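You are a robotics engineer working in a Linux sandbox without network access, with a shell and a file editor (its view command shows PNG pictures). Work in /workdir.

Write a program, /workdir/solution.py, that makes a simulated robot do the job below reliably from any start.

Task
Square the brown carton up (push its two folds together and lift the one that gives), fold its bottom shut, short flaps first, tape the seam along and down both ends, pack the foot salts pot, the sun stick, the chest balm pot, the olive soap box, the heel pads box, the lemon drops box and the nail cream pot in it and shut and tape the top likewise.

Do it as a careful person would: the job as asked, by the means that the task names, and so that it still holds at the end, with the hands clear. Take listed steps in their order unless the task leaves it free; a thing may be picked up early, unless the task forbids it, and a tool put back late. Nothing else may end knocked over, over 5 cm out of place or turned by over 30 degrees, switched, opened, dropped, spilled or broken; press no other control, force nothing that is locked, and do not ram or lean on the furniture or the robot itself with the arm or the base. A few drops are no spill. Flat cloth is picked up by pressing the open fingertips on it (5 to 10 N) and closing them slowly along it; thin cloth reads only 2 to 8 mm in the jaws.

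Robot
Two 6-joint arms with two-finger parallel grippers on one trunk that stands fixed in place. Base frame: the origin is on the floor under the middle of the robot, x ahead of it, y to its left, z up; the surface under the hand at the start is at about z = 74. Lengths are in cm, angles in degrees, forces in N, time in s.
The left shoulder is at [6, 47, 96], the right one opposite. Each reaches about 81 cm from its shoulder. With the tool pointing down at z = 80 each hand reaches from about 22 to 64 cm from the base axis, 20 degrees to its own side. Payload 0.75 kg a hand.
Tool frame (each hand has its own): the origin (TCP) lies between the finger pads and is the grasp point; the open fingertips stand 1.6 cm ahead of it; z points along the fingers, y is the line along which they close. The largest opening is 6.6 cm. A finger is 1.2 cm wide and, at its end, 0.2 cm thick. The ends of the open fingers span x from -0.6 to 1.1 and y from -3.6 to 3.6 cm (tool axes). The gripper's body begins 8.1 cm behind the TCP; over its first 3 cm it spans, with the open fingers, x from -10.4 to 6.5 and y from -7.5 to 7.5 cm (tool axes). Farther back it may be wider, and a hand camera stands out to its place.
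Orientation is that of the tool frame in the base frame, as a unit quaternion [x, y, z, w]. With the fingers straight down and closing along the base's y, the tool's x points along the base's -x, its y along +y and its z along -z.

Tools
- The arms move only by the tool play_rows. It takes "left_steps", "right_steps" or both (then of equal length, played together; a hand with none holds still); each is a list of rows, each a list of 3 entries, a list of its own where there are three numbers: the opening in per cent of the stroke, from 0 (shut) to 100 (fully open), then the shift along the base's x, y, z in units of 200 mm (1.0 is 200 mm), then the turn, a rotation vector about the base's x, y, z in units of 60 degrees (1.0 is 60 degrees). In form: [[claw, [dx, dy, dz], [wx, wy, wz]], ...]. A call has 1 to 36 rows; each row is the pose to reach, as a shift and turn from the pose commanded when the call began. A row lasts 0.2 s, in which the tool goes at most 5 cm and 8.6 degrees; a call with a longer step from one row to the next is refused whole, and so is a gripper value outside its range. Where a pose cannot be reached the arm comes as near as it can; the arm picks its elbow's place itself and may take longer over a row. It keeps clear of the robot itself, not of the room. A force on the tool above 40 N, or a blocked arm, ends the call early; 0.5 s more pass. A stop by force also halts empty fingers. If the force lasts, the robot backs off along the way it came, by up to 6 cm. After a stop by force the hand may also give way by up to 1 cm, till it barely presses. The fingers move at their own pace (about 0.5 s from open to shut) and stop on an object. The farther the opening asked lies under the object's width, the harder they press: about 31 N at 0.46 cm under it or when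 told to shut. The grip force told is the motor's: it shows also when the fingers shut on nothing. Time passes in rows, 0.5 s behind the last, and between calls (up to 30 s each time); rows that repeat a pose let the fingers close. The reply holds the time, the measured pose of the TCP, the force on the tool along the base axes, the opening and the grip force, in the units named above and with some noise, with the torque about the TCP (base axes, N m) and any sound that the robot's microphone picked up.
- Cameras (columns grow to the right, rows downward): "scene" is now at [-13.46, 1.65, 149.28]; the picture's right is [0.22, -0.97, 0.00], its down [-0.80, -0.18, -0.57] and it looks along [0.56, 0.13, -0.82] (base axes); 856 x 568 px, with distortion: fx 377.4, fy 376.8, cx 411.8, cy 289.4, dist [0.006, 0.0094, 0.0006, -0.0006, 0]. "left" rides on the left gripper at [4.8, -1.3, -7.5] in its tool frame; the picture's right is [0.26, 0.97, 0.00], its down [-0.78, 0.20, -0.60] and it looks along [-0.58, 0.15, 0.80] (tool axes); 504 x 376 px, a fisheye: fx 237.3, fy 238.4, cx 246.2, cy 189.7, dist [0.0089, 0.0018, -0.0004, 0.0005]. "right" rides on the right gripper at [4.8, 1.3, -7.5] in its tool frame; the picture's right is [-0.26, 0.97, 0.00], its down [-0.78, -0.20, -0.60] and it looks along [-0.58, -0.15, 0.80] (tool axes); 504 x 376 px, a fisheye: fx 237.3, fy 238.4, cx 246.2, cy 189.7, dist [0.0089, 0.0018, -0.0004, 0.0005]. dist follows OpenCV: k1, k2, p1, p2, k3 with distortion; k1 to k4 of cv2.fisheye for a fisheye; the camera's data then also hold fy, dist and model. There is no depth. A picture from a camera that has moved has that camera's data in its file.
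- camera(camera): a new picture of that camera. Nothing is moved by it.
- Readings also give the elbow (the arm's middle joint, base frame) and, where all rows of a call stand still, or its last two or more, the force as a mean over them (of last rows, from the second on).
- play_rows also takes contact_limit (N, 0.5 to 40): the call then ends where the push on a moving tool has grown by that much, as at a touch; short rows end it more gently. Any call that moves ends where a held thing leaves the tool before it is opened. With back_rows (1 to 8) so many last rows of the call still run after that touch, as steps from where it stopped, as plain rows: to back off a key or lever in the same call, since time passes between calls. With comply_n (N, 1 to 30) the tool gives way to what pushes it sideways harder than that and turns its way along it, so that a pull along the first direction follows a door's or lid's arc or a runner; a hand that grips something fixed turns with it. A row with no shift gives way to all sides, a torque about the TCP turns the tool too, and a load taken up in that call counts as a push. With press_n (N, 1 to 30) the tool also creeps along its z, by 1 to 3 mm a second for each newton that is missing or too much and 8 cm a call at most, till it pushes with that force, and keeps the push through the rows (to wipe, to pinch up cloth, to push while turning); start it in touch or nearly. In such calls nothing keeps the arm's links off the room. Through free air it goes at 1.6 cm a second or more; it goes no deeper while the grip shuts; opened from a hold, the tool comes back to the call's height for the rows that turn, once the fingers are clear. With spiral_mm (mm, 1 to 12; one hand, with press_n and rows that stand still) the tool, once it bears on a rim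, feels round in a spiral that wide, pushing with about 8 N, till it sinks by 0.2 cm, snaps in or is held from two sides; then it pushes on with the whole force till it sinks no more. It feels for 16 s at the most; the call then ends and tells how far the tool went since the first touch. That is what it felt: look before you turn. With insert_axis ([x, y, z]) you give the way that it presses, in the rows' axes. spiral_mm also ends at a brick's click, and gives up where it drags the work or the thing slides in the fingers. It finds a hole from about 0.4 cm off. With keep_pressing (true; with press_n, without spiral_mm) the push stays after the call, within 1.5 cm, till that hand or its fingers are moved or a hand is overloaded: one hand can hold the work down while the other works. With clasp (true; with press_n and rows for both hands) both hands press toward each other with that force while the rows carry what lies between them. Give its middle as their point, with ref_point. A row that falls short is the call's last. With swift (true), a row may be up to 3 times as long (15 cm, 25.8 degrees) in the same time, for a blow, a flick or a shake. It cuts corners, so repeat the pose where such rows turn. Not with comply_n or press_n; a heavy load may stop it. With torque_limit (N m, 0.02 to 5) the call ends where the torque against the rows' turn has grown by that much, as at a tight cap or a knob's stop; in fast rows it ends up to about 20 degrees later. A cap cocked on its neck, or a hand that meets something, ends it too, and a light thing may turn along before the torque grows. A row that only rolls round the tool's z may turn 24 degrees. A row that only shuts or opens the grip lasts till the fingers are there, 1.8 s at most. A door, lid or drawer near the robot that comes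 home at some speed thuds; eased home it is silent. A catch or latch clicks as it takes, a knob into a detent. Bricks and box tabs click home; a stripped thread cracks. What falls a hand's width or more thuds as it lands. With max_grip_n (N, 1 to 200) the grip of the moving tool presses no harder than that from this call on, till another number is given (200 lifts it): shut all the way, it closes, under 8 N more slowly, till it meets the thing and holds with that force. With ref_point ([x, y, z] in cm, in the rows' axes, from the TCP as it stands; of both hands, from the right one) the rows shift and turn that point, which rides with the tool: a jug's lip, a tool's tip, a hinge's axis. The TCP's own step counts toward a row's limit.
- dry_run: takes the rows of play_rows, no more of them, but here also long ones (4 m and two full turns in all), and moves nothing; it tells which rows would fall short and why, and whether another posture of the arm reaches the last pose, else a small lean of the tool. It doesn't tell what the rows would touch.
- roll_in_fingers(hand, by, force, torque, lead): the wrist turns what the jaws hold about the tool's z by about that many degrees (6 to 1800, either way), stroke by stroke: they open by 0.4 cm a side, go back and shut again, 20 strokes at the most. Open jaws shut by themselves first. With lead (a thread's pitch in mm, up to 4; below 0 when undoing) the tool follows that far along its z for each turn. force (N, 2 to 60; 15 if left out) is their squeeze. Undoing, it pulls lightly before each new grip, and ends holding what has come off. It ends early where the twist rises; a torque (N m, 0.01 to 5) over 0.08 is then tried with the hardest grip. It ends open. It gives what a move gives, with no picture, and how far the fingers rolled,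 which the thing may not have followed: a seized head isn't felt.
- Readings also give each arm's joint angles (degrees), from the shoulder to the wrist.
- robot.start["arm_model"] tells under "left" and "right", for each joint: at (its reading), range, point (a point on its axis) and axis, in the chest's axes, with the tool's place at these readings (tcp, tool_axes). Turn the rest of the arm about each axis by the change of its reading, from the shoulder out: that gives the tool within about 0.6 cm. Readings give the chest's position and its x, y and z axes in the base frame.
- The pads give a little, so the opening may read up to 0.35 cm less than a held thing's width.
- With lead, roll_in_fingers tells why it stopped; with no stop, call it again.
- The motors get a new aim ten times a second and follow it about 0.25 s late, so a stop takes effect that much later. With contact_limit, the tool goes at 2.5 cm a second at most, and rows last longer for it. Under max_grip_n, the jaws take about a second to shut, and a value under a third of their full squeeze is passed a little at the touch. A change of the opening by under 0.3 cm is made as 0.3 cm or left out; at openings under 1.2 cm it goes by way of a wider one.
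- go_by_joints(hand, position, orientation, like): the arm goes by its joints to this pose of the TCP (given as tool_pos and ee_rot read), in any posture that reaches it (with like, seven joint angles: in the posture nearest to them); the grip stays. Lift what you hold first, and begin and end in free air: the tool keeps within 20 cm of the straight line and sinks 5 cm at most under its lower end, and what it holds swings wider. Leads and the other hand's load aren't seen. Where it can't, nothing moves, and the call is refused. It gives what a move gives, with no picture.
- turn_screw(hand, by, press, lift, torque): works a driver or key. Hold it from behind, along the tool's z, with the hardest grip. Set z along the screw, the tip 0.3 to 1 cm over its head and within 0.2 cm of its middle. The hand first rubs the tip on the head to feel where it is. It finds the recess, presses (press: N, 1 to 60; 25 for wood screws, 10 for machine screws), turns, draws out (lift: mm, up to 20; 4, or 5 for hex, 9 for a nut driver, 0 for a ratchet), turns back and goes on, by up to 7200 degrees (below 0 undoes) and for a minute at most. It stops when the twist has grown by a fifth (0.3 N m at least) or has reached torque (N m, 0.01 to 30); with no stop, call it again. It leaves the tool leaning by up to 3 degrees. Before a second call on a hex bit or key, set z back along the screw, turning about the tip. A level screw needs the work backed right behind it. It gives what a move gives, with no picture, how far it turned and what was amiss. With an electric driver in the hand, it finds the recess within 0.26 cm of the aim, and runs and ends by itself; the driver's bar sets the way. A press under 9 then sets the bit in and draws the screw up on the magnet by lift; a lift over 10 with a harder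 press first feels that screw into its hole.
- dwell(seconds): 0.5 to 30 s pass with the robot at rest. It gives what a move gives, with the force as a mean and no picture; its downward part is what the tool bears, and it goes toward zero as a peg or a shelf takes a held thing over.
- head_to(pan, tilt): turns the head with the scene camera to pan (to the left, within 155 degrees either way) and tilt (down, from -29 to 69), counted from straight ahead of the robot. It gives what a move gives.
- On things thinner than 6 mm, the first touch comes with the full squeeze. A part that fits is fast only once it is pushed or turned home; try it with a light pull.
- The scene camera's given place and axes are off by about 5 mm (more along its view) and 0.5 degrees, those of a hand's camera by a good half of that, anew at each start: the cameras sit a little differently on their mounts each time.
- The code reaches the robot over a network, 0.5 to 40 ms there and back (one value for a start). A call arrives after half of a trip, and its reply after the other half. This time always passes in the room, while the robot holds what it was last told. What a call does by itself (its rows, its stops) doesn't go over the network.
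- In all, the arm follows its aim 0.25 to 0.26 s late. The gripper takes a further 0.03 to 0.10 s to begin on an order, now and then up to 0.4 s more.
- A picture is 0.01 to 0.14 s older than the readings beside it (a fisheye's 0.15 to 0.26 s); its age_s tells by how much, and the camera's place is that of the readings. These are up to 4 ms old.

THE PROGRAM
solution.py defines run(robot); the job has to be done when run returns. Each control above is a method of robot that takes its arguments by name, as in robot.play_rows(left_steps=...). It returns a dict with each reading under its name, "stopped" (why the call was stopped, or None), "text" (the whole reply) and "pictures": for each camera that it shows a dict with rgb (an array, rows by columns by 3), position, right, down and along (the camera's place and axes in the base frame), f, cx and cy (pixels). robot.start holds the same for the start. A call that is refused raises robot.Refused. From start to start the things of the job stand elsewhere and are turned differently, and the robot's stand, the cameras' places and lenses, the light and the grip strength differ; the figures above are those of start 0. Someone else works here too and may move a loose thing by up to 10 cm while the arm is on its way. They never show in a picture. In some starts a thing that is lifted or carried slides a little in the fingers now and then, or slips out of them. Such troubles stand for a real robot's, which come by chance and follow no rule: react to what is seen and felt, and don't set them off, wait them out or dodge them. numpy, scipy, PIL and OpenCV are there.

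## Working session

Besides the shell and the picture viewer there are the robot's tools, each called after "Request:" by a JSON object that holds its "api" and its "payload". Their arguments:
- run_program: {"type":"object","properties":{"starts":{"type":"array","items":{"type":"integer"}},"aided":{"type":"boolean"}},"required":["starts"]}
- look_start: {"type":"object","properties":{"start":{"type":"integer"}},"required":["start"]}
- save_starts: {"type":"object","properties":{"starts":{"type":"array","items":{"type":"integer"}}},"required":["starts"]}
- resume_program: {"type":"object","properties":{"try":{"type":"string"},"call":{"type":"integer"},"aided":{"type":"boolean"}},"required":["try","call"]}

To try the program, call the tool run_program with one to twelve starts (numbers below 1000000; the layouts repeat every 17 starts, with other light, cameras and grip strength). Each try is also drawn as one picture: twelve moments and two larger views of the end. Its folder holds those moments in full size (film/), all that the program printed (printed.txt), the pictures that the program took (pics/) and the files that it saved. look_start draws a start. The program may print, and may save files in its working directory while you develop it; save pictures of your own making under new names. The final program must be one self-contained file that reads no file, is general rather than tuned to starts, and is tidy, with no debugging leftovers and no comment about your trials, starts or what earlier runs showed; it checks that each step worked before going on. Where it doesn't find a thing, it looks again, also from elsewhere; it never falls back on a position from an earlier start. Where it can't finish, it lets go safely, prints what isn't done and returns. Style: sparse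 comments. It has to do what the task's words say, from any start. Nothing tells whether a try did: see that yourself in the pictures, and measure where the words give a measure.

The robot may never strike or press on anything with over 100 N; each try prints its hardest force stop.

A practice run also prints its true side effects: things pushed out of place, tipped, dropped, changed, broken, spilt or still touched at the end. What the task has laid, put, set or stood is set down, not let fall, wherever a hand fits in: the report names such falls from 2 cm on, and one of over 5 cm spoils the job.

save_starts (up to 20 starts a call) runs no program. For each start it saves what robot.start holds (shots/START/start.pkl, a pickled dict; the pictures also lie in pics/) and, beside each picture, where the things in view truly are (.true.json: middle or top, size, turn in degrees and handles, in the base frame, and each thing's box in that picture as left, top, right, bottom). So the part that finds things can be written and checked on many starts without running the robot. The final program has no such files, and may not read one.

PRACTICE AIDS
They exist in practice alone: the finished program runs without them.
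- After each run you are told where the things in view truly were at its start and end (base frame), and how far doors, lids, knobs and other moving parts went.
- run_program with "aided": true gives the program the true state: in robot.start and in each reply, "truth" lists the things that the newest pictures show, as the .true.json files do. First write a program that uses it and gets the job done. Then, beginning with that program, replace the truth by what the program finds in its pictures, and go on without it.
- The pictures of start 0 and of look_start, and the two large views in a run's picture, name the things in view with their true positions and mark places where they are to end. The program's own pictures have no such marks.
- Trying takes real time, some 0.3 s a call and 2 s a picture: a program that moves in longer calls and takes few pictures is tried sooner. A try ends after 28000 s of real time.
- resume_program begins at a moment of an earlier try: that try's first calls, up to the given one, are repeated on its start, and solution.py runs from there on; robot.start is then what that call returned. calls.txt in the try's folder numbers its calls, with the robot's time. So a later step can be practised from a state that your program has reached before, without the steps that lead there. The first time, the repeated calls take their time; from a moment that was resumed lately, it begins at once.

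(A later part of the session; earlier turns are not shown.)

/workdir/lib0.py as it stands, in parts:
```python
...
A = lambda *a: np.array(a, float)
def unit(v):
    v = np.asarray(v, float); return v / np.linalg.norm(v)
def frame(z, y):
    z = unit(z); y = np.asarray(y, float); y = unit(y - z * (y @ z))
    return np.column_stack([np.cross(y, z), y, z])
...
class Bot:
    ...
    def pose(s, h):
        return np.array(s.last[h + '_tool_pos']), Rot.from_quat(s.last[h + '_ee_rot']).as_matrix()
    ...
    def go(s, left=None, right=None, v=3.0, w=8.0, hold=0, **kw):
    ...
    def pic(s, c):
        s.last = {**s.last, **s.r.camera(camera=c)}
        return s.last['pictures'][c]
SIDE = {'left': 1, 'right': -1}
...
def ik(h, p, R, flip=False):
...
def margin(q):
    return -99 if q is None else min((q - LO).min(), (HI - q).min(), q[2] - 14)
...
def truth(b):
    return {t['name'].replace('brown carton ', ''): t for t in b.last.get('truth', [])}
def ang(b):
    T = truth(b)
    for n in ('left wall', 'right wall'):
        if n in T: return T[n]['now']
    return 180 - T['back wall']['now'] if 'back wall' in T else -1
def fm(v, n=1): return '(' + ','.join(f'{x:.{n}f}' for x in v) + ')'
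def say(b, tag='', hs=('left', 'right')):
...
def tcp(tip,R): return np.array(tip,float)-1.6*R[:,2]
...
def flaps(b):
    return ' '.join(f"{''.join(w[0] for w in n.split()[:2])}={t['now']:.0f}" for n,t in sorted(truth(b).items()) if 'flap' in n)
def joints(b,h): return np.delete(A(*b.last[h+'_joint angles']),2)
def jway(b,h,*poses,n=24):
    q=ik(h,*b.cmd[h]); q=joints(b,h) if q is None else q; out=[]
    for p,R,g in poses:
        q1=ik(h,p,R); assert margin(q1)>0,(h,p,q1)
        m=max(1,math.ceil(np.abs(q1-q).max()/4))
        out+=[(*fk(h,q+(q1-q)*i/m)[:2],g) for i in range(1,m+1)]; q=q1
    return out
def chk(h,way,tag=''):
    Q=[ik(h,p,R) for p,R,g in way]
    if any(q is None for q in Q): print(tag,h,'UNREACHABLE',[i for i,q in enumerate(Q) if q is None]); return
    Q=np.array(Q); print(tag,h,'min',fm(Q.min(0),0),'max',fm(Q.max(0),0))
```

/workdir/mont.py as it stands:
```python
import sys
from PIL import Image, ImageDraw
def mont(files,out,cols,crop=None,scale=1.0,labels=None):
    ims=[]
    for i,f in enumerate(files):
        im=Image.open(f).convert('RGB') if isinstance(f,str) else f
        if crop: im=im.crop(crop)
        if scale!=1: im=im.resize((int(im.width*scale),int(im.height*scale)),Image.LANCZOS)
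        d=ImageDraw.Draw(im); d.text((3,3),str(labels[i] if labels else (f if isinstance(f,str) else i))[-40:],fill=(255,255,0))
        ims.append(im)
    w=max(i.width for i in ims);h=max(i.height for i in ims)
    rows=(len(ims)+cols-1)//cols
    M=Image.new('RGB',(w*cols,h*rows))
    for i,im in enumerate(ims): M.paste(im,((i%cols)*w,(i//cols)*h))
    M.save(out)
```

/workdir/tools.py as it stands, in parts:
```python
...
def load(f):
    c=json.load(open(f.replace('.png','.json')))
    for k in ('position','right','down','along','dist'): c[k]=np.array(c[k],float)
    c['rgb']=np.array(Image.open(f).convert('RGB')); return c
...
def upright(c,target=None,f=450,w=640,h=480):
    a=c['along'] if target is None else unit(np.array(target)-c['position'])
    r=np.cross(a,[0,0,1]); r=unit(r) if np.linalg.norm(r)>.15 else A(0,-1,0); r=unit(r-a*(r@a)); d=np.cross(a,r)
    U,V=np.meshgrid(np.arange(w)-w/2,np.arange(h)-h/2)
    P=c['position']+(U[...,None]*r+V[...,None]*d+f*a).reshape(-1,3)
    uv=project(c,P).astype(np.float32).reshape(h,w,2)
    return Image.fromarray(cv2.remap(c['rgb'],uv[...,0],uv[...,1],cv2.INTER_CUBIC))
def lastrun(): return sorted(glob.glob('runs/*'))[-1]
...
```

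Request:
{"api": "resume_program", "payload": {"try": "025_start3", "call": 54, "aided": true}}

```text
start 3: the program ran to its end; ended at 127 s after 18 calls; force stops 0; side effects: none; picture: runs/027_start3/film.png
truly, at the start (base frame, cm): foot salts pot middle [63.8, 16.5, 77.7], turned -75.0 degrees; brown carton inside top [36.1, 1.3, 82.7], turned -88.0 degrees; sun stick middle [45.9, -31.3, 78.8], turned -70.0 degrees; chest balm pot middle [45.6, 22.1, 77.0], turned -33.0 degrees; olive soap box middle [37.2, 29.0, 78.6], turned -160.0 degrees; heel pads box middle [58.2, -21.8, 78.4], turned 118.0 degrees; lemon drops box middle [31.8, -27.7, 77.9], turned 34.0 degrees; nail cream pot middle [31.4, 22.3, 77.4], turned 12.0 degrees; brown carton back bottom flap middle [32.2, -13.8, 76.0], turned to 0.0 degrees (shut 90.0, open 0.0); brown carton back wall middle [41.1, -13.5, 76.0], turned to 178.0 degrees (shut 90.0, open 0.0); packing board middle [40.8, -6.1, 74.4], turned -88.0 degrees; brown carton front bottom flap middle [31.7, 1.2, 75.1], turned to 0.0 degrees (shut 90.0, open 0.0); brown carton back top flap middle [50.0, -13.3, 76.0], turned to 0.0 degrees (shut 90.0, open 0.0); brown carton left bottom flap middle [32.0, 4.7, 75.7], turned to 0.0 degrees (shut 90.0, open 0.0); brown carton left wall middle [40.5, 4.9, 75.7], turned to 2.0 degrees (shut 90.0, open 0.0); brown carton front top flap middle [49.5, 1.7, 75.1], turned to 0.0 degrees (shut 90.0, open 0.0)
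truly, at the end (base frame, cm): brown carton middle [30.6, -6.3, 87.5], turned -81.0 degrees; foot salts pot middle [63.8, 16.5, 77.7], turned -75.0 degrees; brown carton inside top [38.1, -5.0, 92.0], turned -81.0 degrees; sun stick middle [46.0, -32.1, 78.8], turned -70.0 degrees; chest balm pot middle [46.4, 21.1, 77.0], turned -30.0 degrees; olive soap box middle [37.5, 28.3, 78.6], turned -160.0 degrees; heel pads box middle [58.3, -22.6, 78.4], turned 118.0 degrees; lemon drops box middle [32.0, -28.7, 77.9], turned 32.0 degrees; nail cream pot middle [31.7, 21.5, 77.4], turned 11.0 degrees; brown carton left bottom flap middle [36.5, 4.1, 95.7], turned to 23.1 degrees (shut 90.0, open 0.0); brown carton back bottom flap middle [45.9, -4.6, 96.4], turned to -0.5 degrees (shut 90.0, open 0.0); brown carton front bottom flap middle [30.5, -6.3, 96.4], turned to -0.9 degrees (shut 90.0, open 0.0); brown carton left wall middle [36.4, 5.6, 87.5], turned to 86.5 degrees (shut 90.0, open 0.0); brown carton back wall middle [45.9, -4.7, 87.5], turned to 93.5 degrees (shut 90.0, open 0.0); brown carton right bottom flap middle [40.0, -16.5, 96.0], turned to 0.0 degrees (shut 90.0, open 0.0); brown carton right wall middle [40.1, -16.5, 87.5], turned to 86.5 degrees (shut 90.0, open 0.0)
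truly, parts that move: brown carton back bottom flap turns from 90 (shut) to 0 (open) degrees: 0 at the start, -0.5 to 0.7 on the way, -0.5 at the end; brown carton back wall turns from 90 (shut) to 0 (open) degrees: 178 at the start, 92.4 to 178 on the way, 93.5 at the end; brown carton front bottom flap turns from 90 (shut) to 0 (open) degrees: 0 at the start, -0.9 to 0.9 on the way, -0.9 at the end; brown carton back top flap turns from 90 (shut) to 0 (open) degrees: 0 at the start, 0 to 0.6 on the way, 0.6 at the end; brown carton left bottom flap turns from 90 (shut) to 0 (open) degrees: 0 at the start, 0 to 50.4 on the way, 23.1 at the end; brown carton left wall turns from 90 (shut) to 0 (open) degrees: 2 at the start, 2 to 87.6 on the way, 86.5 at the end; brown carton front top flap turns from 90 (shut) to 0 (open) degrees: 0 at the start, 0 to 0 on the way, 0 at the end; brown carton right bottom flap turns from 90 (shut) to 0 (open) degrees: 0 at the start, 0 to 0 on the way, 0 at the end
[-1.  0.  0.] [54.46 43.99 42.27 18.07 69.54 51.75]
[at] t115.4 r:d(0.6,-1.3,-1.6) F(14,18,2) o6.6 | a=82  C[30.4, -1.7, 87.5] y-89.0 t90
   M [-0.25, 0.05, 0.07] tool tilt 26.481976610572467
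[pinch] t117.0 r:d(0.2,-0.8,-1.2) F(12,16,2) o0.3 | a=88 lb=23 C[30.9, -3.7, 87.7] y-84.0 t90
   M [-0.42, 0.11, 0.01] tool tilt 26.95344161477832
[30] t118.3 r:d(0.2,-0.9,-1.0) F(11,16,4) o0.3 | a=87 lb=24 C[31.0, -4.9, 87.6] y-84.0 t90
   M [-0.45, 0.12, 0.03] tool tilt 27.06483836714061
[45] t120.5 r:d(0.2,-0.8,-0.7) F(8,12,2) o0.3 | a=86 lb=40 C[31.0, -5.1, 87.5] y-84.0 t90
   M [-0.39, 0.28, 0.13] tool tilt 42.44811065757557
[60] t122.6 r:d(0.9,-1.1,0.8) F(5,5,10) o0.4 | a=87 lb=50 C[31.3, -5.4, 88.0] y-85.0 t90
   M [-2.16, -0.81, 0.1] tool tilt 58.1196321899338
[open] t124.6 r:d(0.1,-0.7,0.8) F(2,6,6) o6.6 | a=87 lb=23 C[30.6, -6.4, 87.7] y-81.0 t90
   M [-0.78, -0.7, 0.07] tool tilt 58.69628909005023
[free] t127.3 r:d(0.4,-1.0,-1.2) F(0,-0,-5) o6.6 | a=86 lb=23 C[30.6, -6.3, 87.5] y-81.0 t90
   M [0.22, -0.12, -0.16] tool tilt 42.07493529540916
```

```bash
cd /workdir; tail -1 runs/027_start3/calls.txt; cat > e1.py <<'E'
def run(robot):
    b=Bot(robot); b.pic('scene')
    T=truth(b); W={h:A(*T[h+' bottom flap']['pivot']) for h in SIDE}; n=unit(W['left']-W['right']); Z=A(0,0,1); m=np.cross(n,Z)
    def hand(h,a,r,off=0.6):
        k=SIDE[h]; t=math.radians(a); s=math.radians(np.interp(a,[0,90,135],[35,50,65]))
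        R=frame(-k*n*math.cos(s)-Z*math.sin(s),k*m)
        tip=W[h]+r*(-k*n*math.sin(t)+Z*math.cos(t))+off*(k*n*math.cos(t)+Z*math.sin(t))
        return (tcp(tip,R),R,45)
    rad=lambda a: np.interp(a,[0,60,100,135],[5.5,5.5,4.2,3.5])
    for h in SIDE: chk(h,[hand(h,a,rad(a)) for a in range(0,136,5)])
    b.go(right=[(b.pose('right')[0]+A(0,-5,3),None,45)])
    b.go(right=jway(b,'right',hand('right',0,17,0),hand('right',0,9,6),hand('right',0,6,3)),v=4)
    b.go(left=jway(b,'left',hand('left',0,6,3)),v=4)
    lead=lambda a: a+23*max(0,1-a/70)
    for a1,hold in ((40,0),(90,0),(90,15),(120,0),(150,0),(150,15)):
        As=np.linspace(0,a1,int(a1/7)+2)
        b.go(left=[hand('left',lead(a),rad(a)) for a in As],right=[hand('right',a,rad(a)) for a in As],v=1,hold=2); b.pic('scene'); say(b,f'at{a1}')
        if hold: b.last=robot.dwell(seconds=hold); say(b,'held')
        b.go(**{h:[hand(h,a,rad(a),1.5) for a in np.linspace(a1,0,8)] for h in SIDE},v=2,hold=2); b.pic('scene'); print('  rest',ang(b),flaps(b))
E
cat lib0.py e1.py > solution.py
```

```text
72 127.3 s camera
```

Request:
{"api": "resume_program", "payload": {"try": "027_start3", "call": 72, "aided": true}}

```text
start 3: the program ran to its end; ended at 219 s after 30 calls; force stops 0; side effects: none; picture: runs/028_start3/film.png
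truly, at the start (base frame, cm): foot salts pot middle [63.8, 16.5, 77.7], turned -75.0 degrees; brown carton inside top [36.1, 1.3, 82.7], turned -88.0 degrees; sun stick middle [45.9, -31.3, 78.8], turned -70.0 degrees; chest balm pot middle [45.6, 22.1, 77.0], turned -33.0 degrees; olive soap box middle [37.2, 29.0, 78.6], turned -160.0 degrees; heel pads box middle [58.2, -21.8, 78.4], turned 118.0 degrees; lemon drops box middle [31.8, -27.7, 77.9], turned 34.0 degrees; nail cream pot middle [31.4, 22.3, 77.4], turned 12.0 degrees; brown carton back bottom flap middle [32.2, -13.8, 76.0], turned to 0.0 degrees (shut 90.0, open 0.0); brown carton back wall middle [41.1, -13.5, 76.0], turned to 178.0 degrees (shut 90.0, open 0.0); packing board middle [40.8, -6.1, 74.4], turned -88.0 degrees; brown carton front bottom flap middle [31.7, 1.2, 75.1], turned to 0.0 degrees (shut 90.0, open 0.0); brown carton back top flap middle [50.0, -13.3, 76.0], turned to 0.0 degrees (shut 90.0, open 0.0); brown carton left bottom flap middle [32.0, 4.7, 75.7], turned to 0.0 degrees (shut 90.0, open 0.0); brown carton left wall middle [40.5, 4.9, 75.7], turned to 2.0 degrees (shut 90.0, open 0.0); brown carton front top flap middle [49.5, 1.7, 75.1], turned to 0.0 degrees (shut 90.0, open 0.0)
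truly, at the end (base frame, cm): brown carton middle [32.8, -4.2, 87.5], turned -73.0 degrees; foot salts pot middle [63.8, 16.5, 77.7], turned -75.0 degrees; brown carton inside top [40.2, -2.0, 92.0], turned -73.0 degrees; sun stick middle [46.0, -32.1, 78.8], turned -70.0 degrees; chest balm pot middle [46.4, 21.1, 77.0], turned -30.0 degrees; olive soap box middle [37.5, 28.3, 78.6], turned -160.0 degrees; heel pads box middle [58.3, -22.6, 78.4], turned 118.0 degrees; lemon drops box middle [32.0, -28.7, 77.9], turned 32.0 degrees; nail cream pot middle [31.7, 21.5, 77.4], turned 11.0 degrees; brown carton left bottom flap middle [38.0, 5.0, 93.6], turned to 69.6 degrees (shut 90.0, open 0.0); brown carton right bottom flap middle [42.8, -10.7, 95.2], turned to 38.2 degrees (shut 90.0, open 0.0); brown carton left wall middle [37.1, 8.5, 87.5], turned to 87.7 degrees (shut 90.0, open 0.0); brown carton front bottom flap middle [32.7, -4.2, 96.4], turned to -1.3 degrees (shut 90.0, open 0.0); brown carton right wall middle [43.4, -13.0, 87.5], turned to 87.7 degrees (shut 90.0, open 0.0); brown carton back bottom flap middle [47.8, -0.3, 96.4], turned to -1.4 degrees (shut 90.0, open 0.0); brown carton back wall middle [47.7, -0.4, 87.5], turned to 92.3 degrees (shut 90.0, open 0.0)
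truly, parts that move: brown carton back bottom flap turns from 90 (shut) to 0 (open) degrees: 0 at the start, -1.9 to 0.7 on the way, -1.4 at the end; brown carton back wall turns from 90 (shut) to 0 (open) degrees: 178 at the start, 91.9 to 178 on the way, 92.3 at the end; brown carton front bottom flap turns from 90 (shut) to 0 (open) degrees: 0 at the start, -7.2 to 0.9 on the way, -1.3 at the end; brown carton back top flap turns from 90 (shut) to 0 (open) degrees: 0 at the start, 0 to 0 on the way, 0 at the end; brown carton left bottom flap turns from 90 (shut) to 0 (open) degrees: 0 at the start, 0 to 118.2 on the way, 69.6 at the end; brown carton left wall turns from 90 (shut) to 0 (open) degrees: 2 at the start, 2 to 88.1 on the way, 87.7 at the end; brown carton front top flap turns from 90 (shut) to 0 (open) degrees: 0 at the start, 0 to 0 on the way, 0 at the end; brown carton right bottom flap turns from 90 (shut) to 0 (open) degrees: 0 at the start, 0 to 74.4 on the way, 38.2 at the end
 left min (40,8,87,17,34,-93) max (50,25,112,70,48,-40)
 right min (19,13,96,27,56,-109) max (35,19,105,61,67,-78)
[at40] t144.5 l:d(0.2,0.7,0.2) F(-8,11,1) o3.0 r:d(0.5,-1.0,1.8) F(-7,-8,-0) o3.0 | a=84 fb=-2 lb=46 rb=13 C[31.9, -5.5, 87.5] y-75.0 t90
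  rest 82.7 bb=-0 fb=-2 lb=23 rb=1
[at90] t151.4 l:d(0.6,0.5,2.1) F(-4,8,14) o3.0 r:d(0.5,-0.5,2.7) F(-1,-3,8) o3.0 | a=85 bb=-2 fb=-7 lb=68 rb=45 C[32.6, -5.2, 87.5] y-76.0 t90
  rest 85.8 bb=-2 fb=-2 lb=34 rb=21
[at90] t158.3 l:d(0.3,0.1,1.6) F(-4,5,10) o3.0 r:d(0.1,-0.2,2.8) F(-1,-1,8) o3.0 | a=86 fb=-4 lb=74 rb=50 C[32.6, -5.5, 87.5] y-76.0 t90
[held] t173.9 l:d(0.3,0.0,1.3) F(0,0,7) o3.0 r:d(0.0,-0.1,2.7) F(-1,-1,8) o3.0 | a=87 fb=-3 lb=78 rb=52 C[32.6, -5.5, 87.5] y-76.0 t90
  rest 86.5 bb=-2 fb=-2 lb=45 rb=29
[at120] t181.8 l:d(-0.4,-0.0,0.7) F(-5,6,3) o3.0 r:d(-0.3,0.4,2.8) F(-6,-1,8) o3.0 | a=88 lb=114 rb=74 C[32.5, -5.6, 87.5] y-75.0 t90
  rest 87.4 bb=-2 fb=-1 lb=58 rb=38
[at150] t190.5 l:d(-0.1,-0.6,1.7) F(5,-6,14) o3.0 r:d(-0.3,1.2,3.9) F(2,5,18) o3.0 | a=88 fb=-2 lb=118 rb=70 C[32.8, -4.8, 87.5] y-75.0 t90
  rest 87.4 bb=-1 fb=-1 lb=65 rb=38
[at150] t199.8 l:d(0.2,-0.3,1.7) F(5,-2,14) o3.0 r:d(-0.1,1.0,3.7) F(-0,2,17) o3.0 | a=88 fb=-2 lb=116 rb=63 C[32.9, -4.4, 87.5] y-75.0 t90
[held] t215.4 l:d(0.1,-0.3,1.7) F(-0,1,12) o3.0 r:d(-0.1,0.9,3.7) F(-1,2,18) o3.0 | a=88 fb=-3 lb=117 rb=63 C[32.9, -4.4, 87.5] y-75.0 t90
  rest 87.7 bb=-1 fb=-1 lb=70 rb=38
```

```bash
cd /workdir; python3 -c "
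from tools import *
fs=sorted(glob.glob(lastrun()+'/pics/*scene.png'))
fs=fs[-12:]; fs=[fs[i] for i in (0,2,6,8,9,11)]
mont([upright(load(s),[39,-2,94],f=850,w=480,h=380) for s in fs],'v/a.png',3)"
```

```text
(no output)
```

View /workdir/v/a.png

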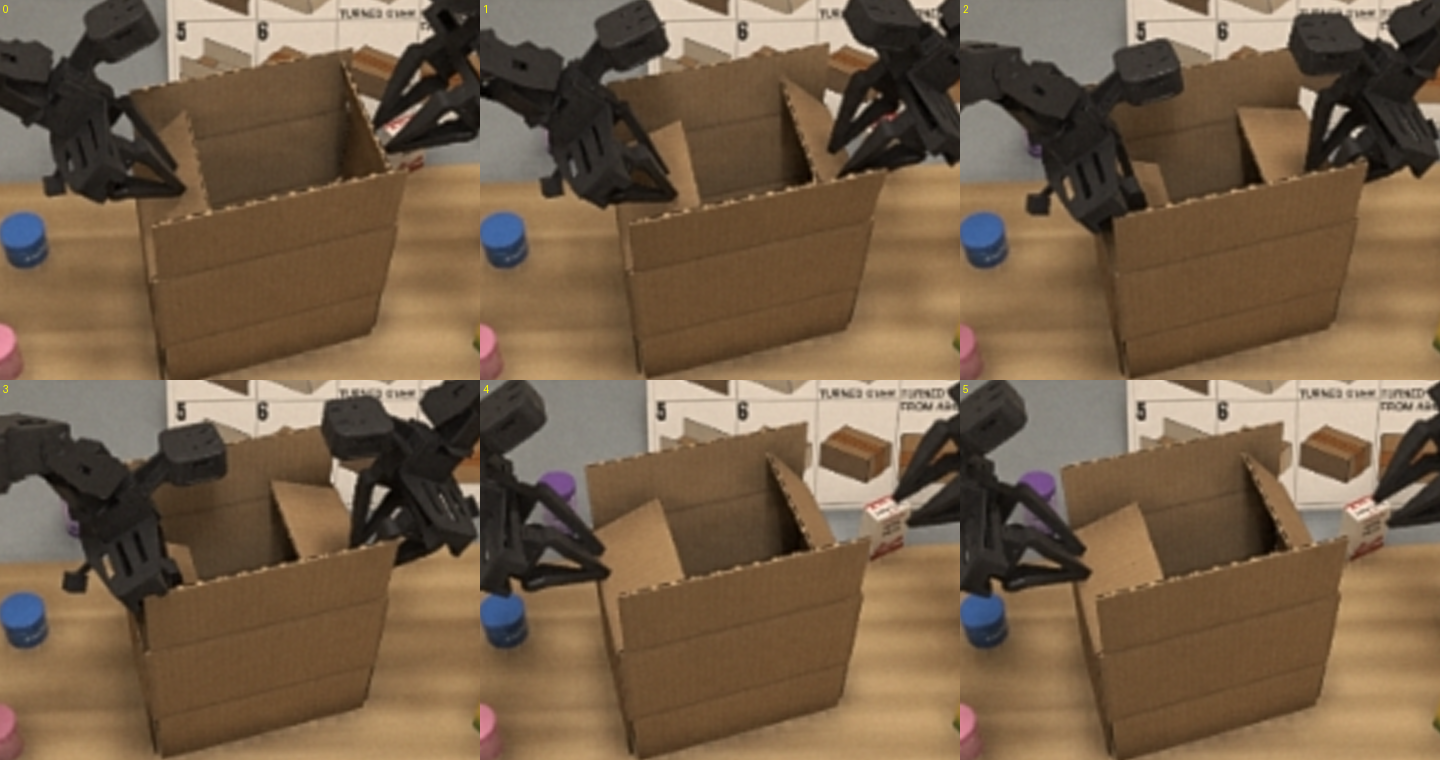

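```bash
cd /workdir; tail -1 runs/028_start3/calls.txt; cat >> lib0.py <<'E'
Z=A(0,0,1)
def tbox(b):
    T=truth(b); P={k:A(*T[k+' bottom flap']['pivot']) for k in ('left','right','front','back') if k+' bottom flap' in T}
    if 'left' in P and 'right' in P: c=(P['left']+P['right'])/2; n=unit(P['left']-P['right'])
    else:
        c=(P['front']+P['back'])/2; n=unit(np.cross(Z,P['back']-P['front']))
    return A(c[0],c[1],92.2),unit(n*A(1,1,0))
E
cat > e1.py <<'E'
def run(robot):
    b=Bot(robot); b.pic('scene'); b.grip={'left':45,'right':45}
    c,n=tbox(b); m=np.cross(n,Z)
    def hand(h,a,r,off=0.6):
        k=SIDE[h]; t=math.radians(a); s=math.radians(np.interp(a,[0,90,135],[35,50,65]))
        R=frame(-k*n*math.cos(s)-Z*math.sin(s),k*m)
        tip=c+k*11.2*n+r*(-k*n*math.sin(t)+Z*math.cos(t))+off*(k*n*math.cos(t)+Z*math.sin(t))
        return (tcp(tip,R),R,45)
    rad=lambda a: np.interp(a,[0,60,100,135],[5.5,5.5,4.5,4])
    As=np.linspace(30,135,15)
    b.go(**{h:[hand(h,a,rad(a)) for a in As] for h in SIDE},v=1,hold=5); b.pic('scene'); say(b,'over')
    print(joints(b,'right')-ik('right',*b.cmd['right']),joints(b,'left')-ik('left',*b.cmd['left']))
    b.go(**{h:[hand(h,a,rad(a),1.5) for a in np.linspace(135,0,8)]+[hand(h,0,12,8)] for h in SIDE},v=2,hold=2); b.pic('scene'); print('  rest',ang(b),flaps(b))
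    c,n=tbox(b); m=np.cross(n,Z); th=math.degrees(math.atan2(n[1],n[0]))
    def grip(c,th,dz=0,g=0,back=0):
        n=A(math.cos(math.radians(th)),math.sin(math.radians(th)),0); m=np.cross(n,Z)
        R=frame(n*.5-Z*.866,-m); return (tcp(c+7.7*m-1*n+Z*(4.5+dz),R)-back*R[:,2],R,g)
    c1=A(40,-5,92.2); way=[grip(c+(c1-c)*s,th+(-15-th)*s,1.5) for s in np.linspace(0,1,20)]; chk('right',way)
    b.go(right=jway(b,'right',grip(c,th,0,60,7))+[grip(c,th,0,60)],v=3); b.go(right=[grip(c,th)],hold=3)
    b.go(right=way+[grip(c1,-15,-.7)],v=1.5,w=6); b.go(right=[grip(c1,-15,-.7,60)],hold=2); b.go(right=[grip(c1,-15,0,60,7)]); b.pic('scene'); say(b,'yawed')
    c,n=tbox(b); m=np.cross(n,Z); print(c,n)
    def hand2(h,a,r,off=0.6):
        k=SIDE[h]; t=math.radians(a); s=math.radians(np.interp(a,[0,90],[30,50]))
        R=frame(k*m*math.cos(s)-Z*math.sin(s),k*n)
        tip=c+.4*Z-k*7.7*m+r*(k*m*math.sin(t)+Z*math.cos(t))+off*(-k*m*math.cos(t)+Z*math.sin(t))
        return (tcp(tip,R),R,100)
    for h in SIDE: chk(h,[hand2(h,a,5.5) for a in range(0,100,10)])
    b.go(right=[(b.cmd['right'][0]+A(0,-8,2),None,100)])
    b.go(**{h:jway(b,h,hand2(h,0,6,4)) for h in SIDE},v=4)
    for a0,a1 in ((0,20),(20,40),(40,65),(65,100)):
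        b.go(**{h:[hand2(h,a,5.5) for a in np.linspace(a0,a1,5)] for h in SIDE},v=1,hold=2); b.pic('scene'); say(b,a1)
E
cat lib0.py e1.py > solution.py
```

```text
102 218.5 s camera
```

Request:
{"api": "resume_program", "payload": {"try": "028_start3", "call": 102, "aided": true}}

```text
start 3: the program crashed; ended at 228 s after 5 calls; force stops 0; side effects: none; picture: runs/029_start3/film.png
truly, at the start (base frame, cm): foot salts pot middle [63.8, 16.5, 77.7], turned -75.0 degrees; brown carton inside top [36.1, 1.3, 82.7], turned -88.0 degrees; sun stick middle [45.9, -31.3, 78.8], turned -70.0 degrees; chest balm pot middle [45.6, 22.1, 77.0], turned -33.0 degrees; olive soap box middle [37.2, 29.0, 78.6], turned -160.0 degrees; heel pads box middle [58.2, -21.8, 78.4], turned 118.0 degrees; lemon drops box middle [31.8, -27.7, 77.9], turned 34.0 degrees; nail cream pot middle [31.4, 22.3, 77.4], turned 12.0 degrees; brown carton back bottom flap middle [32.2, -13.8, 76.0], turned to 0.0 degrees (shut 90.0, open 0.0); brown carton back wall middle [41.1, -13.5, 76.0], turned to 178.0 degrees (shut 90.0, open 0.0); packing board middle [40.8, -6.1, 74.4], turned -88.0 degrees; brown carton front bottom flap middle [31.7, 1.2, 75.1], turned to 0.0 degrees (shut 90.0, open 0.0); brown carton back top flap middle [50.0, -13.3, 76.0], turned to 0.0 degrees (shut 90.0, open 0.0); brown carton left bottom flap middle [32.0, 4.7, 75.7], turned to 0.0 degrees (shut 90.0, open 0.0); brown carton left wall middle [40.5, 4.9, 75.7], turned to 2.0 degrees (shut 90.0, open 0.0); brown carton front top flap middle [49.5, 1.7, 75.1], turned to 0.0 degrees (shut 90.0, open 0.0)
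truly, at the end (base frame, cm): brown carton middle [32.9, -3.9, 87.5], turned -73.0 degrees; foot salts pot middle [63.8, 16.5, 77.7], turned -75.0 degrees; brown carton inside top [40.2, -1.7, 92.0], turned -73.0 degrees; sun stick middle [46.0, -32.1, 78.8], turned -70.0 degrees; chest balm pot middle [46.4, 21.1, 77.0], turned -30.0 degrees; olive soap box middle [37.5, 28.3, 78.6], turned -160.0 degrees; heel pads box middle [58.3, -22.6, 78.4], turned 118.0 degrees; lemon drops box middle [32.0, -28.7, 77.9], turned 32.0 degrees; nail cream pot middle [31.7, 21.5, 77.4], turned 11.0 degrees; brown carton right bottom flap middle [42.7, -9.6, 94.3], turned to 57.8 degrees (shut 90.0, open 0.0); brown carton left bottom flap middle [38.0, 5.0, 92.8], turned to 81.6 degrees (shut 90.0, open 0.0); brown carton right wall middle [43.5, -12.7, 87.5], turned to 87.4 degrees (shut 90.0, open 0.0); brown carton left wall middle [37.1, 8.7, 87.5], turned to 87.4 degrees (shut 90.0, open 0.0); brown carton back bottom flap middle [47.8, -0.1, 96.4], turned to -1.4 degrees (shut 90.0, open 0.0); brown carton front bottom flap middle [32.9, -3.9, 96.4], turned to 0.2 degrees (shut 90.0, open 0.0); brown carton right top flap middle [43.5, -12.7, 79.1], turned to -0.0 degrees (shut 90.0, open 0.0)
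truly, parts that move: brown carton back bottom flap turns from 90 (shut) to 0 (open) degrees: 0 at the start, -1.9 to 0 on the way, -1.4 at the end; brown carton back wall turns from 90 (shut) to 0 (open) degrees: 178 at the start, 91.9 to 178 on the way, 92.6 at the end; brown carton front bottom flap turns from 90 (shut) to 0 (open) degrees: 0 at the start, -7.2 to 0.2 on the way, 0.2 at the end; brown carton back top flap turns from 90 (shut) to 0 (open) degrees: 0 at the start, 0 to 0 on the way, 0 at the end; brown carton left bottom flap turns from 90 (shut) to 0 (open) degrees: 0 at the start, 0 to 131.9 on the way, 81.6 at the end; brown carton left wall turns from 90 (shut) to 0 (open) degrees: 2 at the start, 2 to 88.1 on the way, 87.4 at the end; brown carton front top flap turns from 90 (shut) to 0 (open) degrees: 0 at the start, 0 to 0 on the way, 0 at the end; brown carton right bottom flap turns from 90 (shut) to 0 (open) degrees: 0 at the start, 0 to 108.2 on the way, 57.8 at the end
[over] t224.5 l:d(-0.4,-0.2,1.3) F(-3,2,4) o3.0 r:d(-0.2,0.4,2.3) F(-0,-1,20) o3.0 | a=87 lb=132 rb=108 C[32.8, -4.1, 87.5] y-73.0 t90
[-0.29 -2.43  0.39  2.22  0.06 -0.24] [ 0.56 -1.95  0.89  0.24 -0.84 -0.69]
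  rest 87.4 bb=-1 fb=0 lb=82 rb=58 rt=-0
 right UNREACHABLE [0]
Traceback (most recent call last):
  File "solution.py", line 183, in run
    b.go(right=jway(b,'right',grip(c,th,0,60,7))+[grip(c,th,0,60)],v=3); b.go(right=[grip(c,th)],hold=3)
               ~~~~^^^^^^^^^^^^^^^^^^^^^^^^^^^^^
  File "solution.py", line 150, in jway
    q1=ik(h,p,R); assert margin(q1)>0,(h,p,q1)
                         ^^^^^^^^^^^^
AssertionError: ('right', array([ 49.2 ,  -4.87, 104.15]), None)
```

```bash
cd /workdir; python3 - <<'E'
s=open('/workdir/e1.py').read()
a=s.index("    def hand(h,a,r,off=0.6):"); b=s.index("    c,n=tbox(b); m=np.cross(n,Z); th=")
s=s[:a]+s[b:]
s=s.replace("R=frame(n*.5-Z*.866,-m); return (tcp(c+7.7*m-1*n+Z*(4.5+dz),R)","R=frame(n*.64-Z*.77,-m); return (tcp(c+7.7*m-4*n+Z*(4.7+dz),R)")
open('/workdir/e1.py','w').write(s)
E
cat lib0.py e1.py > solution.py
```

```text
(no output)
```

Request:
{"api": "resume_program", "payload": {"try": "029_start3", "call": 107, "aided": true}}

```text
start 3: the program ran to its end; ended at 267 s after 19 calls; force stops 0; side effects: pk carton back is still touched; pk carton front bottom is still touched; picture: runs/030_start3/film.png
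truly, at the start (base frame, cm): foot salts pot middle [63.8, 16.5, 77.7], turned -75.0 degrees; brown carton inside top [36.1, 1.3, 82.7], turned -88.0 degrees; sun stick middle [45.9, -31.3, 78.8], turned -70.0 degrees; chest balm pot middle [45.6, 22.1, 77.0], turned -33.0 degrees; olive soap box middle [37.2, 29.0, 78.6], turned -160.0 degrees; heel pads box middle [58.2, -21.8, 78.4], turned 118.0 degrees; lemon drops box middle [31.8, -27.7, 77.9], turned 34.0 degrees; nail cream pot middle [31.4, 22.3, 77.4], turned 12.0 degrees; brown carton back bottom flap middle [32.2, -13.8, 76.0], turned to 0.0 degrees (shut 90.0, open 0.0); brown carton back wall middle [41.1, -13.5, 76.0], turned to 178.0 degrees (shut 90.0, open 0.0); packing board middle [40.8, -6.1, 74.4], turned -88.0 degrees; brown carton front bottom flap middle [31.7, 1.2, 75.1], turned to 0.0 degrees (shut 90.0, open 0.0); brown carton back top flap middle [50.0, -13.3, 76.0], turned to 0.0 degrees (shut 90.0, open 0.0); brown carton left bottom flap middle [32.0, 4.7, 75.7], turned to 0.0 degrees (shut 90.0, open 0.0); brown carton left wall middle [40.5, 4.9, 75.7], turned to 2.0 degrees (shut 90.0, open 0.0); brown carton front top flap middle [49.5, 1.7, 75.1], turned to 0.0 degrees (shut 90.0, open 0.0)
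truly, at the end (base frame, cm): brown carton middle [43.2, 5.4, 87.7], turned 165.0 degrees; foot salts pot middle [63.8, 16.5, 77.7], turned -75.0 degrees; brown carton inside top [41.1, -2.0, 92.1], turned 165.0 degrees; sun stick middle [46.0, -32.1, 78.8], turned -70.0 degrees; chest balm pot middle [46.4, 21.1, 77.0], turned -30.0 degrees; olive soap box middle [37.5, 28.3, 78.6], turned -160.0 degrees; heel pads box middle [58.3, -22.6, 78.4], turned 118.0 degrees; lemon drops box middle [32.0, -28.7, 77.9], turned 32.0 degrees; nail cream pot middle [31.7, 21.5, 77.4], turned 11.0 degrees; brown carton back bottom flap middle [38.7, -9.3, 96.4], turned to 1.5 degrees (shut 90.0, open 0.0); brown carton front bottom flap middle [43.1, 5.1, 96.6], turned to 3.7 degrees (shut 90.0, open 0.0); brown carton back wall middle [38.7, -9.3, 87.5], turned to 91.8 degrees (shut 90.0, open 0.0); brown carton left bottom flap middle [48.2, -3.9, 93.2], turned to 76.0 degrees (shut 90.0, open 0.0); brown carton left wall middle [51.7, -4.9, 87.6], turned to 88.2 degrees (shut 90.0, open 0.0); brown carton right bottom flap middle [33.2, 0.0, 94.3], turned to 57.8 degrees (shut 90.0, open 0.0); brown carton back top flap middle [38.7, -9.2, 78.7], turned to -0.6 degrees (shut 90.0, open 0.0)
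truly, parts that move: brown carton back bottom flap turns from 90 (shut) to 0 (open) degrees: 0 at the start, -1.6 to 4.7 on the way, 1.5 at the end; brown carton back wall turns from 90 (shut) to 0 (open) degrees: 178 at the start, 90.3 to 178 on the way, 91.8 at the end; brown carton front bottom flap turns from 90 (shut) to 0 (open) degrees: 0 at the start, -1.3 to 5.3 on the way, 3.7 at the end; brown carton back top flap turns from 90 (shut) to 0 (open) degrees: 0 at the start, -0.6 to 1.3 on the way, -0.6 at the end; brown carton left bottom flap turns from 90 (shut) to 0 (open) degrees: 0 at the start, 0 to 131.9 on the way, 76 at the end; brown carton left wall turns from 90 (shut) to 0 (open) degrees: 2 at the start, 2 to 89.7 on the way, 88.2 at the end; brown carton front top flap turns from 90 (shut) to 0 (open) degrees: 0 at the start, 0 to 1.4 on the way, 1.4 at the end; brown carton right bottom flap turns from 90 (shut) to 0 (open) degrees: 38.2 at the start, 38.2 to 108.2 on the way, 57.8 at the end
 right min (32,3,39,-42,30,-74) max (69,46,108,38,84,97)
[yawed] t245.3 l:d(-0.1,0.1,0.0) F(3,-2,-1) o3.0 r:d(0.0,0.1,0.3) F(1,-0,-5) o3.9 | a=88 lb=76 rb=58 C[41.9, 2.4, 87.5] y166.0 t90
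[39.85 -5.05 92.2 ] [ 0.97 -0.24  0.  ]
 left min (33,29,64,39,61,-100) max (44,38,82,66,64,-74)
 right min (30,2,103,40,34,-109) max (41,15,123,83,39,-63)
[20] t260.2 l:d(0.8,1.3,-0.2) F(-8,10,-0) o6.6 r:d(0.1,-0.8,0.9) F(-8,-8,-0) o6.6 | a=90 bb=4 fb=5 lb=76 rb=58 C[42.0, 2.6, 87.5] y166.0 t90
[40] t262.2 l:d(3.1,3.6,-0.3) F(-6,19,0) o6.6 r:d(1.0,-2.2,0.6) F(-9,-20,1) o6.6 | a=90 bb=5 fb=5 lb=76 rb=58 C[42.2, 3.4, 87.5] y165.0 t90
STOP stopped in row 7 (left hand): the arm was blocked (hand on something outside); the command
[65] t264.2 l:d(0.0,0.0,0.0) F(-2,3,-0) o6.6 r:d(0.0,0.0,0.0) F(3,1,2) o6.6 | a=89 bb=3 fb=3 lb=76 rb=58 C[42.4, 4.1, 87.5] y165.0 t88
STOP stopped in row 10 (left hand): the arm was blocked (hand on something outside); the comman
[100] t266.6 l:d(0.0,0.0,0.0) F(4,-1,2) o6.6 r:d(0.0,0.0,0.0) F(6,3,2) o6.6 | a=88 fb=4 lb=76 rb=58 C[43.2, 5.4, 87.7] y165.0 t91
```

```bash
cd /workdir; cat > e1.py <<'E'
def run(robot):
    b=Bot(robot); b.pic('scene'); b.grip={'left':45,'right':45}
    c,n=tbox(b); m=np.cross(n,Z)
    def hand(h,i,up,s,rho,w,sig=32,sg=1):
        k=SIDE[h]; g=math.radians(sig); p=math.radians(rho)
        z=-k*n*math.cos(g)-Z*math.sin(g); u=-k*n*math.sin(g)+Z*math.cos(g)
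        e=-m*math.cos(p)+u*math.sin(p); R=frame(z,k*e*sg)
        return (tcp(c+k*(11.2-i)*n-(7.5-s)*m+up*Z+e*(w/2+.1),R),R,min(100,w/.066))
    ph1=[(-2,7,4.5,0,6.6),(2,6,4.5,0,6.6),(4.5,3.5,4.5,0,6.6),(4.8,1,4.5,0,6.6),(4.5,-2,4.5,0,6.6)]
    ph2=[(4.5,-2,4.5,r,6.6) for r in (15,30,45,55)]
    ph3=[(4.5,-2,4.5,r,6.6) for r in (65,75,85,95)]
    ph4=[(4.5,-2,4.5,95,w) for w in (5.5,4.5,3.5,2.8)]
    for sg in (1,-1):
        for h in SIDE: chk(h,[hand(h,*a,sg=sg) for a in ph1+ph2+ph3],str(sg)+fm(hand(h,*ph1[0],sg=sg)[1][:,0]))
    best=max((1,-1),key=lambda sg:min(margin(ik(h,*hand(h,*a,sg=sg)[:2])) for h in SIDE for a in ph1+ph2+ph3))
    b.go(**{h:jway(b,h,hand(h,*ph1[0],sg=best)) for h in SIDE},v=4)
    for ph in (ph1,ph2,ph3,ph4,[(4.5,0,4.5,95,5),(-3,3,4.5,95,5)]):
        b.go(**{h:[hand(h,*a,sg=best) for a in ph] for h in SIDE},v=1,w=6,hold=2); b.pic('scene'); say(b,ph[-1])
E
cat lib0.py e1.py > solution.py
```

```text
(no output)
```

Request:
{"api": "resume_program", "payload": {"try": "028_start3", "call": 102, "aided": true}}

```text
start 3: the program ran to its end; ended at 235 s after 12 calls; force stops 0; side effects: none; picture: runs/031_start3/film.png
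truly, at the start (base frame, cm): foot salts pot middle [63.8, 16.5, 77.7], turned -75.0 degrees; brown carton inside top [36.1, 1.3, 82.7], turned -88.0 degrees; sun stick middle [45.9, -31.3, 78.8], turned -70.0 degrees; chest balm pot middle [45.6, 22.1, 77.0], turned -33.0 degrees; olive soap box middle [37.2, 29.0, 78.6], turned -160.0 degrees; heel pads box middle [58.2, -21.8, 78.4], turned 118.0 degrees; lemon drops box middle [31.8, -27.7, 77.9], turned 34.0 degrees; nail cream pot middle [31.4, 22.3, 77.4], turned 12.0 degrees; brown carton back bottom flap middle [32.2, -13.8, 76.0], turned to 0.0 degrees (shut 90.0, open 0.0); brown carton back wall middle [41.1, -13.5, 76.0], turned to 178.0 degrees (shut 90.0, open 0.0); packing board middle [40.8, -6.1, 74.4], turned -88.0 degrees; brown carton front bottom flap middle [31.7, 1.2, 75.1], turned to 0.0 degrees (shut 90.0, open 0.0); brown carton back top flap middle [50.0, -13.3, 76.0], turned to 0.0 degrees (shut 90.0, open 0.0); brown carton left bottom flap middle [32.0, 4.7, 75.7], turned to 0.0 degrees (shut 90.0, open 0.0); brown carton left wall middle [40.5, 4.9, 75.7], turned to 2.0 degrees (shut 90.0, open 0.0); brown carton front top flap middle [49.5, 1.7, 75.1], turned to 0.0 degrees (shut 90.0, open 0.0)
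truly, at the end (base frame, cm): brown carton middle [34.0, -10.7, 87.5], turned -76.0 degrees; foot salts pot middle [63.8, 16.5, 77.7], turned -75.0 degrees; sun stick middle [46.0, -32.1, 78.8], turned -70.0 degrees; chest balm pot middle [46.4, 21.1, 77.0], turned -30.0 degrees; olive soap box middle [37.5, 28.3, 78.6], turned -160.0 degrees; heel pads box middle [58.3, -22.6, 78.4], turned 118.0 degrees; lemon drops box middle [32.0, -28.7, 77.9], turned 32.0 degrees; nail cream pot middle [31.7, 21.5, 77.4], turned 11.0 degrees; brown carton right bottom flap middle [43.1, -15.6, 92.4], turned to 88.0 degrees (shut 90.0, open 0.0); brown carton front bottom flap middle [36.0, -10.1, 95.8], turned to 32.9 degrees (shut 90.0, open 0.0); brown carton right wall middle [44.2, -19.3, 87.5], turned to 91.9 degrees (shut 90.0, open 0.0); brown carton back bottom flap middle [48.8, -6.3, 96.4], turned to -1.4 degrees (shut 90.0, open 0.0); brown carton left bottom flap middle [39.7, -1.3, 92.8], turned to 82.0 degrees (shut 90.0, open 0.0); brown carton left wall middle [38.6, 2.4, 87.5], turned to 91.9 degrees (shut 90.0, open 0.0); brown carton back wall middle [48.8, -6.3, 87.5], turned to 88.1 degrees (shut 90.0, open 0.0); brown carton right top flap middle [44.2, -19.3, 79.1], turned to -0.0 degrees (shut 90.0, open 0.0)
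truly, parts that move: brown carton back bottom flap turns from 90 (shut) to 0 (open) degrees: 0 at the start, -1.4 to 0 on the way, -1.4 at the end; brown carton back wall turns from 90 (shut) to 0 (open) degrees: 178 at the start, 88.1 to 178 on the way, 88.1 at the end; brown carton front bottom flap turns from 90 (shut) to 0 (open) degrees: 0 at the start, -1.3 to 67.9 on the way, 32.9 at the end; brown carton back top flap turns from 90 (shut) to 0 (open) degrees: 0 at the start, 0 to 0 on the way, 0 at the end; brown carton left bottom flap turns from 90 (shut) to 0 (open) degrees: 0 at the start, 0 to 105.5 on the way, 82 at the end; brown carton left wall turns from 90 (shut) to 0 (open) degrees: 2 at the start, 2 to 91.9 on the way, 91.9 at the end; brown carton front top flap turns from 90 (shut) to 0 (open) degrees: 0 at the start, 0 to 0 on the way, 0 at the end; brown carton right bottom flap turns from 90 (shut) to 0 (open) degrees: 38.2 at the start, 38.2 to 112.4 on the way, 88 at the end
1(0.1,-0.5,0.8) left min (47,-6,113,82,18,43) max (52,16,128,123,22,160)
1(-0.1,0.5,0.8) right min (19,12,96,62,61,57) max (30,26,108,71,74,162)
-1(-0.1,0.5,-0.8) left min (47,-6,113,82,18,-137) max (52,16,128,123,22,-20)
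-1(0.1,-0.5,-0.8) right min (19,12,96,62,61,-123) max (30,26,108,71,74,-18)
[(4.5, -2, 4.5, 0, 6.6)] t224.2 l:d(0.0,-0.2,1.8) F(1,-3,7) o6.6 r:d(-0.3,0.1,1.5) F(2,0,8) o6.6 | a=87 lb=106 rb=112 C[32.7, -4.1, 87.5] y-74.0 t90
[(4.5, -2, 4.5, 55, 6.6)] t227.4 l:d(-0.6,-0.2,2.0) F(-2,4,10) o6.6 r:d(-0.3,0.5,2.0) F(-2,1,11) o6.5 | a=87 fb=27 lb=96 rb=99 C[31.4, -4.4, 87.4] y-74.0 t90
[(4.5, -2, 4.5, 95, 6.6)] t229.9 l:d(-0.2,-0.0,1.5) F(-3,4,9) o6.5 r:d(-0.1,0.3,1.7) F(-6,-2,10) o6.5 | a=87 fb=53 lb=96 rb=100 C[31.4, -4.4, 87.5] y-74.0 t90
[(4.5, -2, 4.5, 95, 2.8)] t231.7 l:d(0.2,-0.0,1.6) F(3,-5,6) o2.7 r:d(-0.2,1.0,2.8) F(2,3,14) o4.0 | a=89 fb=68 lb=96 rb=95 C[30.6, -5.2, 87.6] y-72.0 t90
[(-3, 3, 4.5, 95, 5)] t235.0 l:d(0.0,-0.2,0.2) F(7,-7,-3) o5.0 r:d(-0.1,0.1,-0.5) F(6,3,-3) o4.9 | a=92 fb=33 lb=82 rb=88 C[34.0, -10.7, 87.5] y-76.0 t90
```

```bash
cd /workdir; cat > e1.py <<'E'
def run(robot):
    b=Bot(robot); b.grip={'left':75,'right':75}
    c,n=tbox(b) if 'truth' in b.last else (None,None)
    b.go(**{h:[(b.cmd[h][0]+A(0,8*SIDE[h],6),None,60)] for h in SIDE}); b.pic('scene')
    c,n=tbox(b); m=np.cross(n,Z); th=math.degrees(math.atan2(n[1],n[0]))
    def grip(c,th,dz=0,g=0,back=0):
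        n=A(math.cos(math.radians(th)),math.sin(math.radians(th)),0); m=np.cross(n,Z)
        R=frame(n*.64-Z*.77,-m); return (tcp(c+7.7*m-3*n+Z*(4.7+dz),R)-back*R[:,2],R,g)
    c1=A(38,-7,92.2); way=[grip(c+(c1-c)*s,th+(-15-th)*s,1.5) for s in np.linspace(0,1,20)]; chk('right',way)
    b.go(right=jway(b,'right',grip(c,th,0,60,7))+[grip(c,th,0,60)],v=3); b.go(right=[grip(c,th)],hold=3)
    b.go(right=way+[grip(c1,-15,-.7)],v=1.5,w=6); b.go(right=[grip(c1,-15,-.7,60)],hold=2); b.go(right=[grip(c1,-15,0,60,7)]); b.pic('scene'); say(b,'yawed')
    c,n=tbox(b); m=np.cross(n,Z); print(c,n)
    def hand2(h,a,r,off=0.6):
        k=SIDE[h]; t=math.radians(a); s=math.radians(np.interp(a,[0,90],[30,40]))
        R=frame(k*m*math.cos(s)-Z*math.sin(s),-k*n)
        tip=c+.4*Z-k*7.7*m+r*(k*m*math.sin(t)+Z*math.cos(t))+off*(-k*m*math.cos(t)+Z*math.sin(t))
        return (tcp(tip,R),R,100)
    for h in SIDE: chk(h,[hand2(h,a,5.5) for a in range(0,100,10)],fm(hand2(h,0,5)[1][:,0]))
    b.go(right=[(b.cmd['right'][0]+A(0,-8,2),None,100)])
    b.go(**{h:jway(b,h,hand2(h,0,6,4)) for h in SIDE},v=4)
    lead=lambda a: a+25*max(0,1-a/70)
    for a0,a1 in ((0,40),(40,105)):
        As=np.linspace(a0,a1,8)
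        b.go(left=[hand2('left',lead(a),5.5) for a in As],right=[hand2('right',a,5.5) for a in As],v=1,hold=2); b.pic('scene'); say(b,a1)
    b.go(**{h:[hand2(h,a,5.5,1.5) for a in np.linspace(90,0,7)]+[hand2(h,0,9,6)] for h in SIDE},v=2); b.pic('scene'); say(b,'rest')
    c,n=tbox(b); m=np.cross(n,Z)
    def hold(over,up):
        g=math.radians(24); R=frame(m*math.cos(g)-Z*math.sin(g),-n)
        return (tcp(c-6*n+over*m+Z*(1.2+up),R),R,70)
    b.go(left=[hold(-6,9),hold(3.5,8)],v=2); b.go(left=[hold(3.5,4),hold(2.2,1),hold(2,-2.5)],v=1,hold=2); b.pic('scene'); b.pic('left'); say(b,'hold')
E
cat lib0.py e1.py > solution.py; tail -1 runs/031_start3/calls.txt
```

```text
114 235.1 s camera
```

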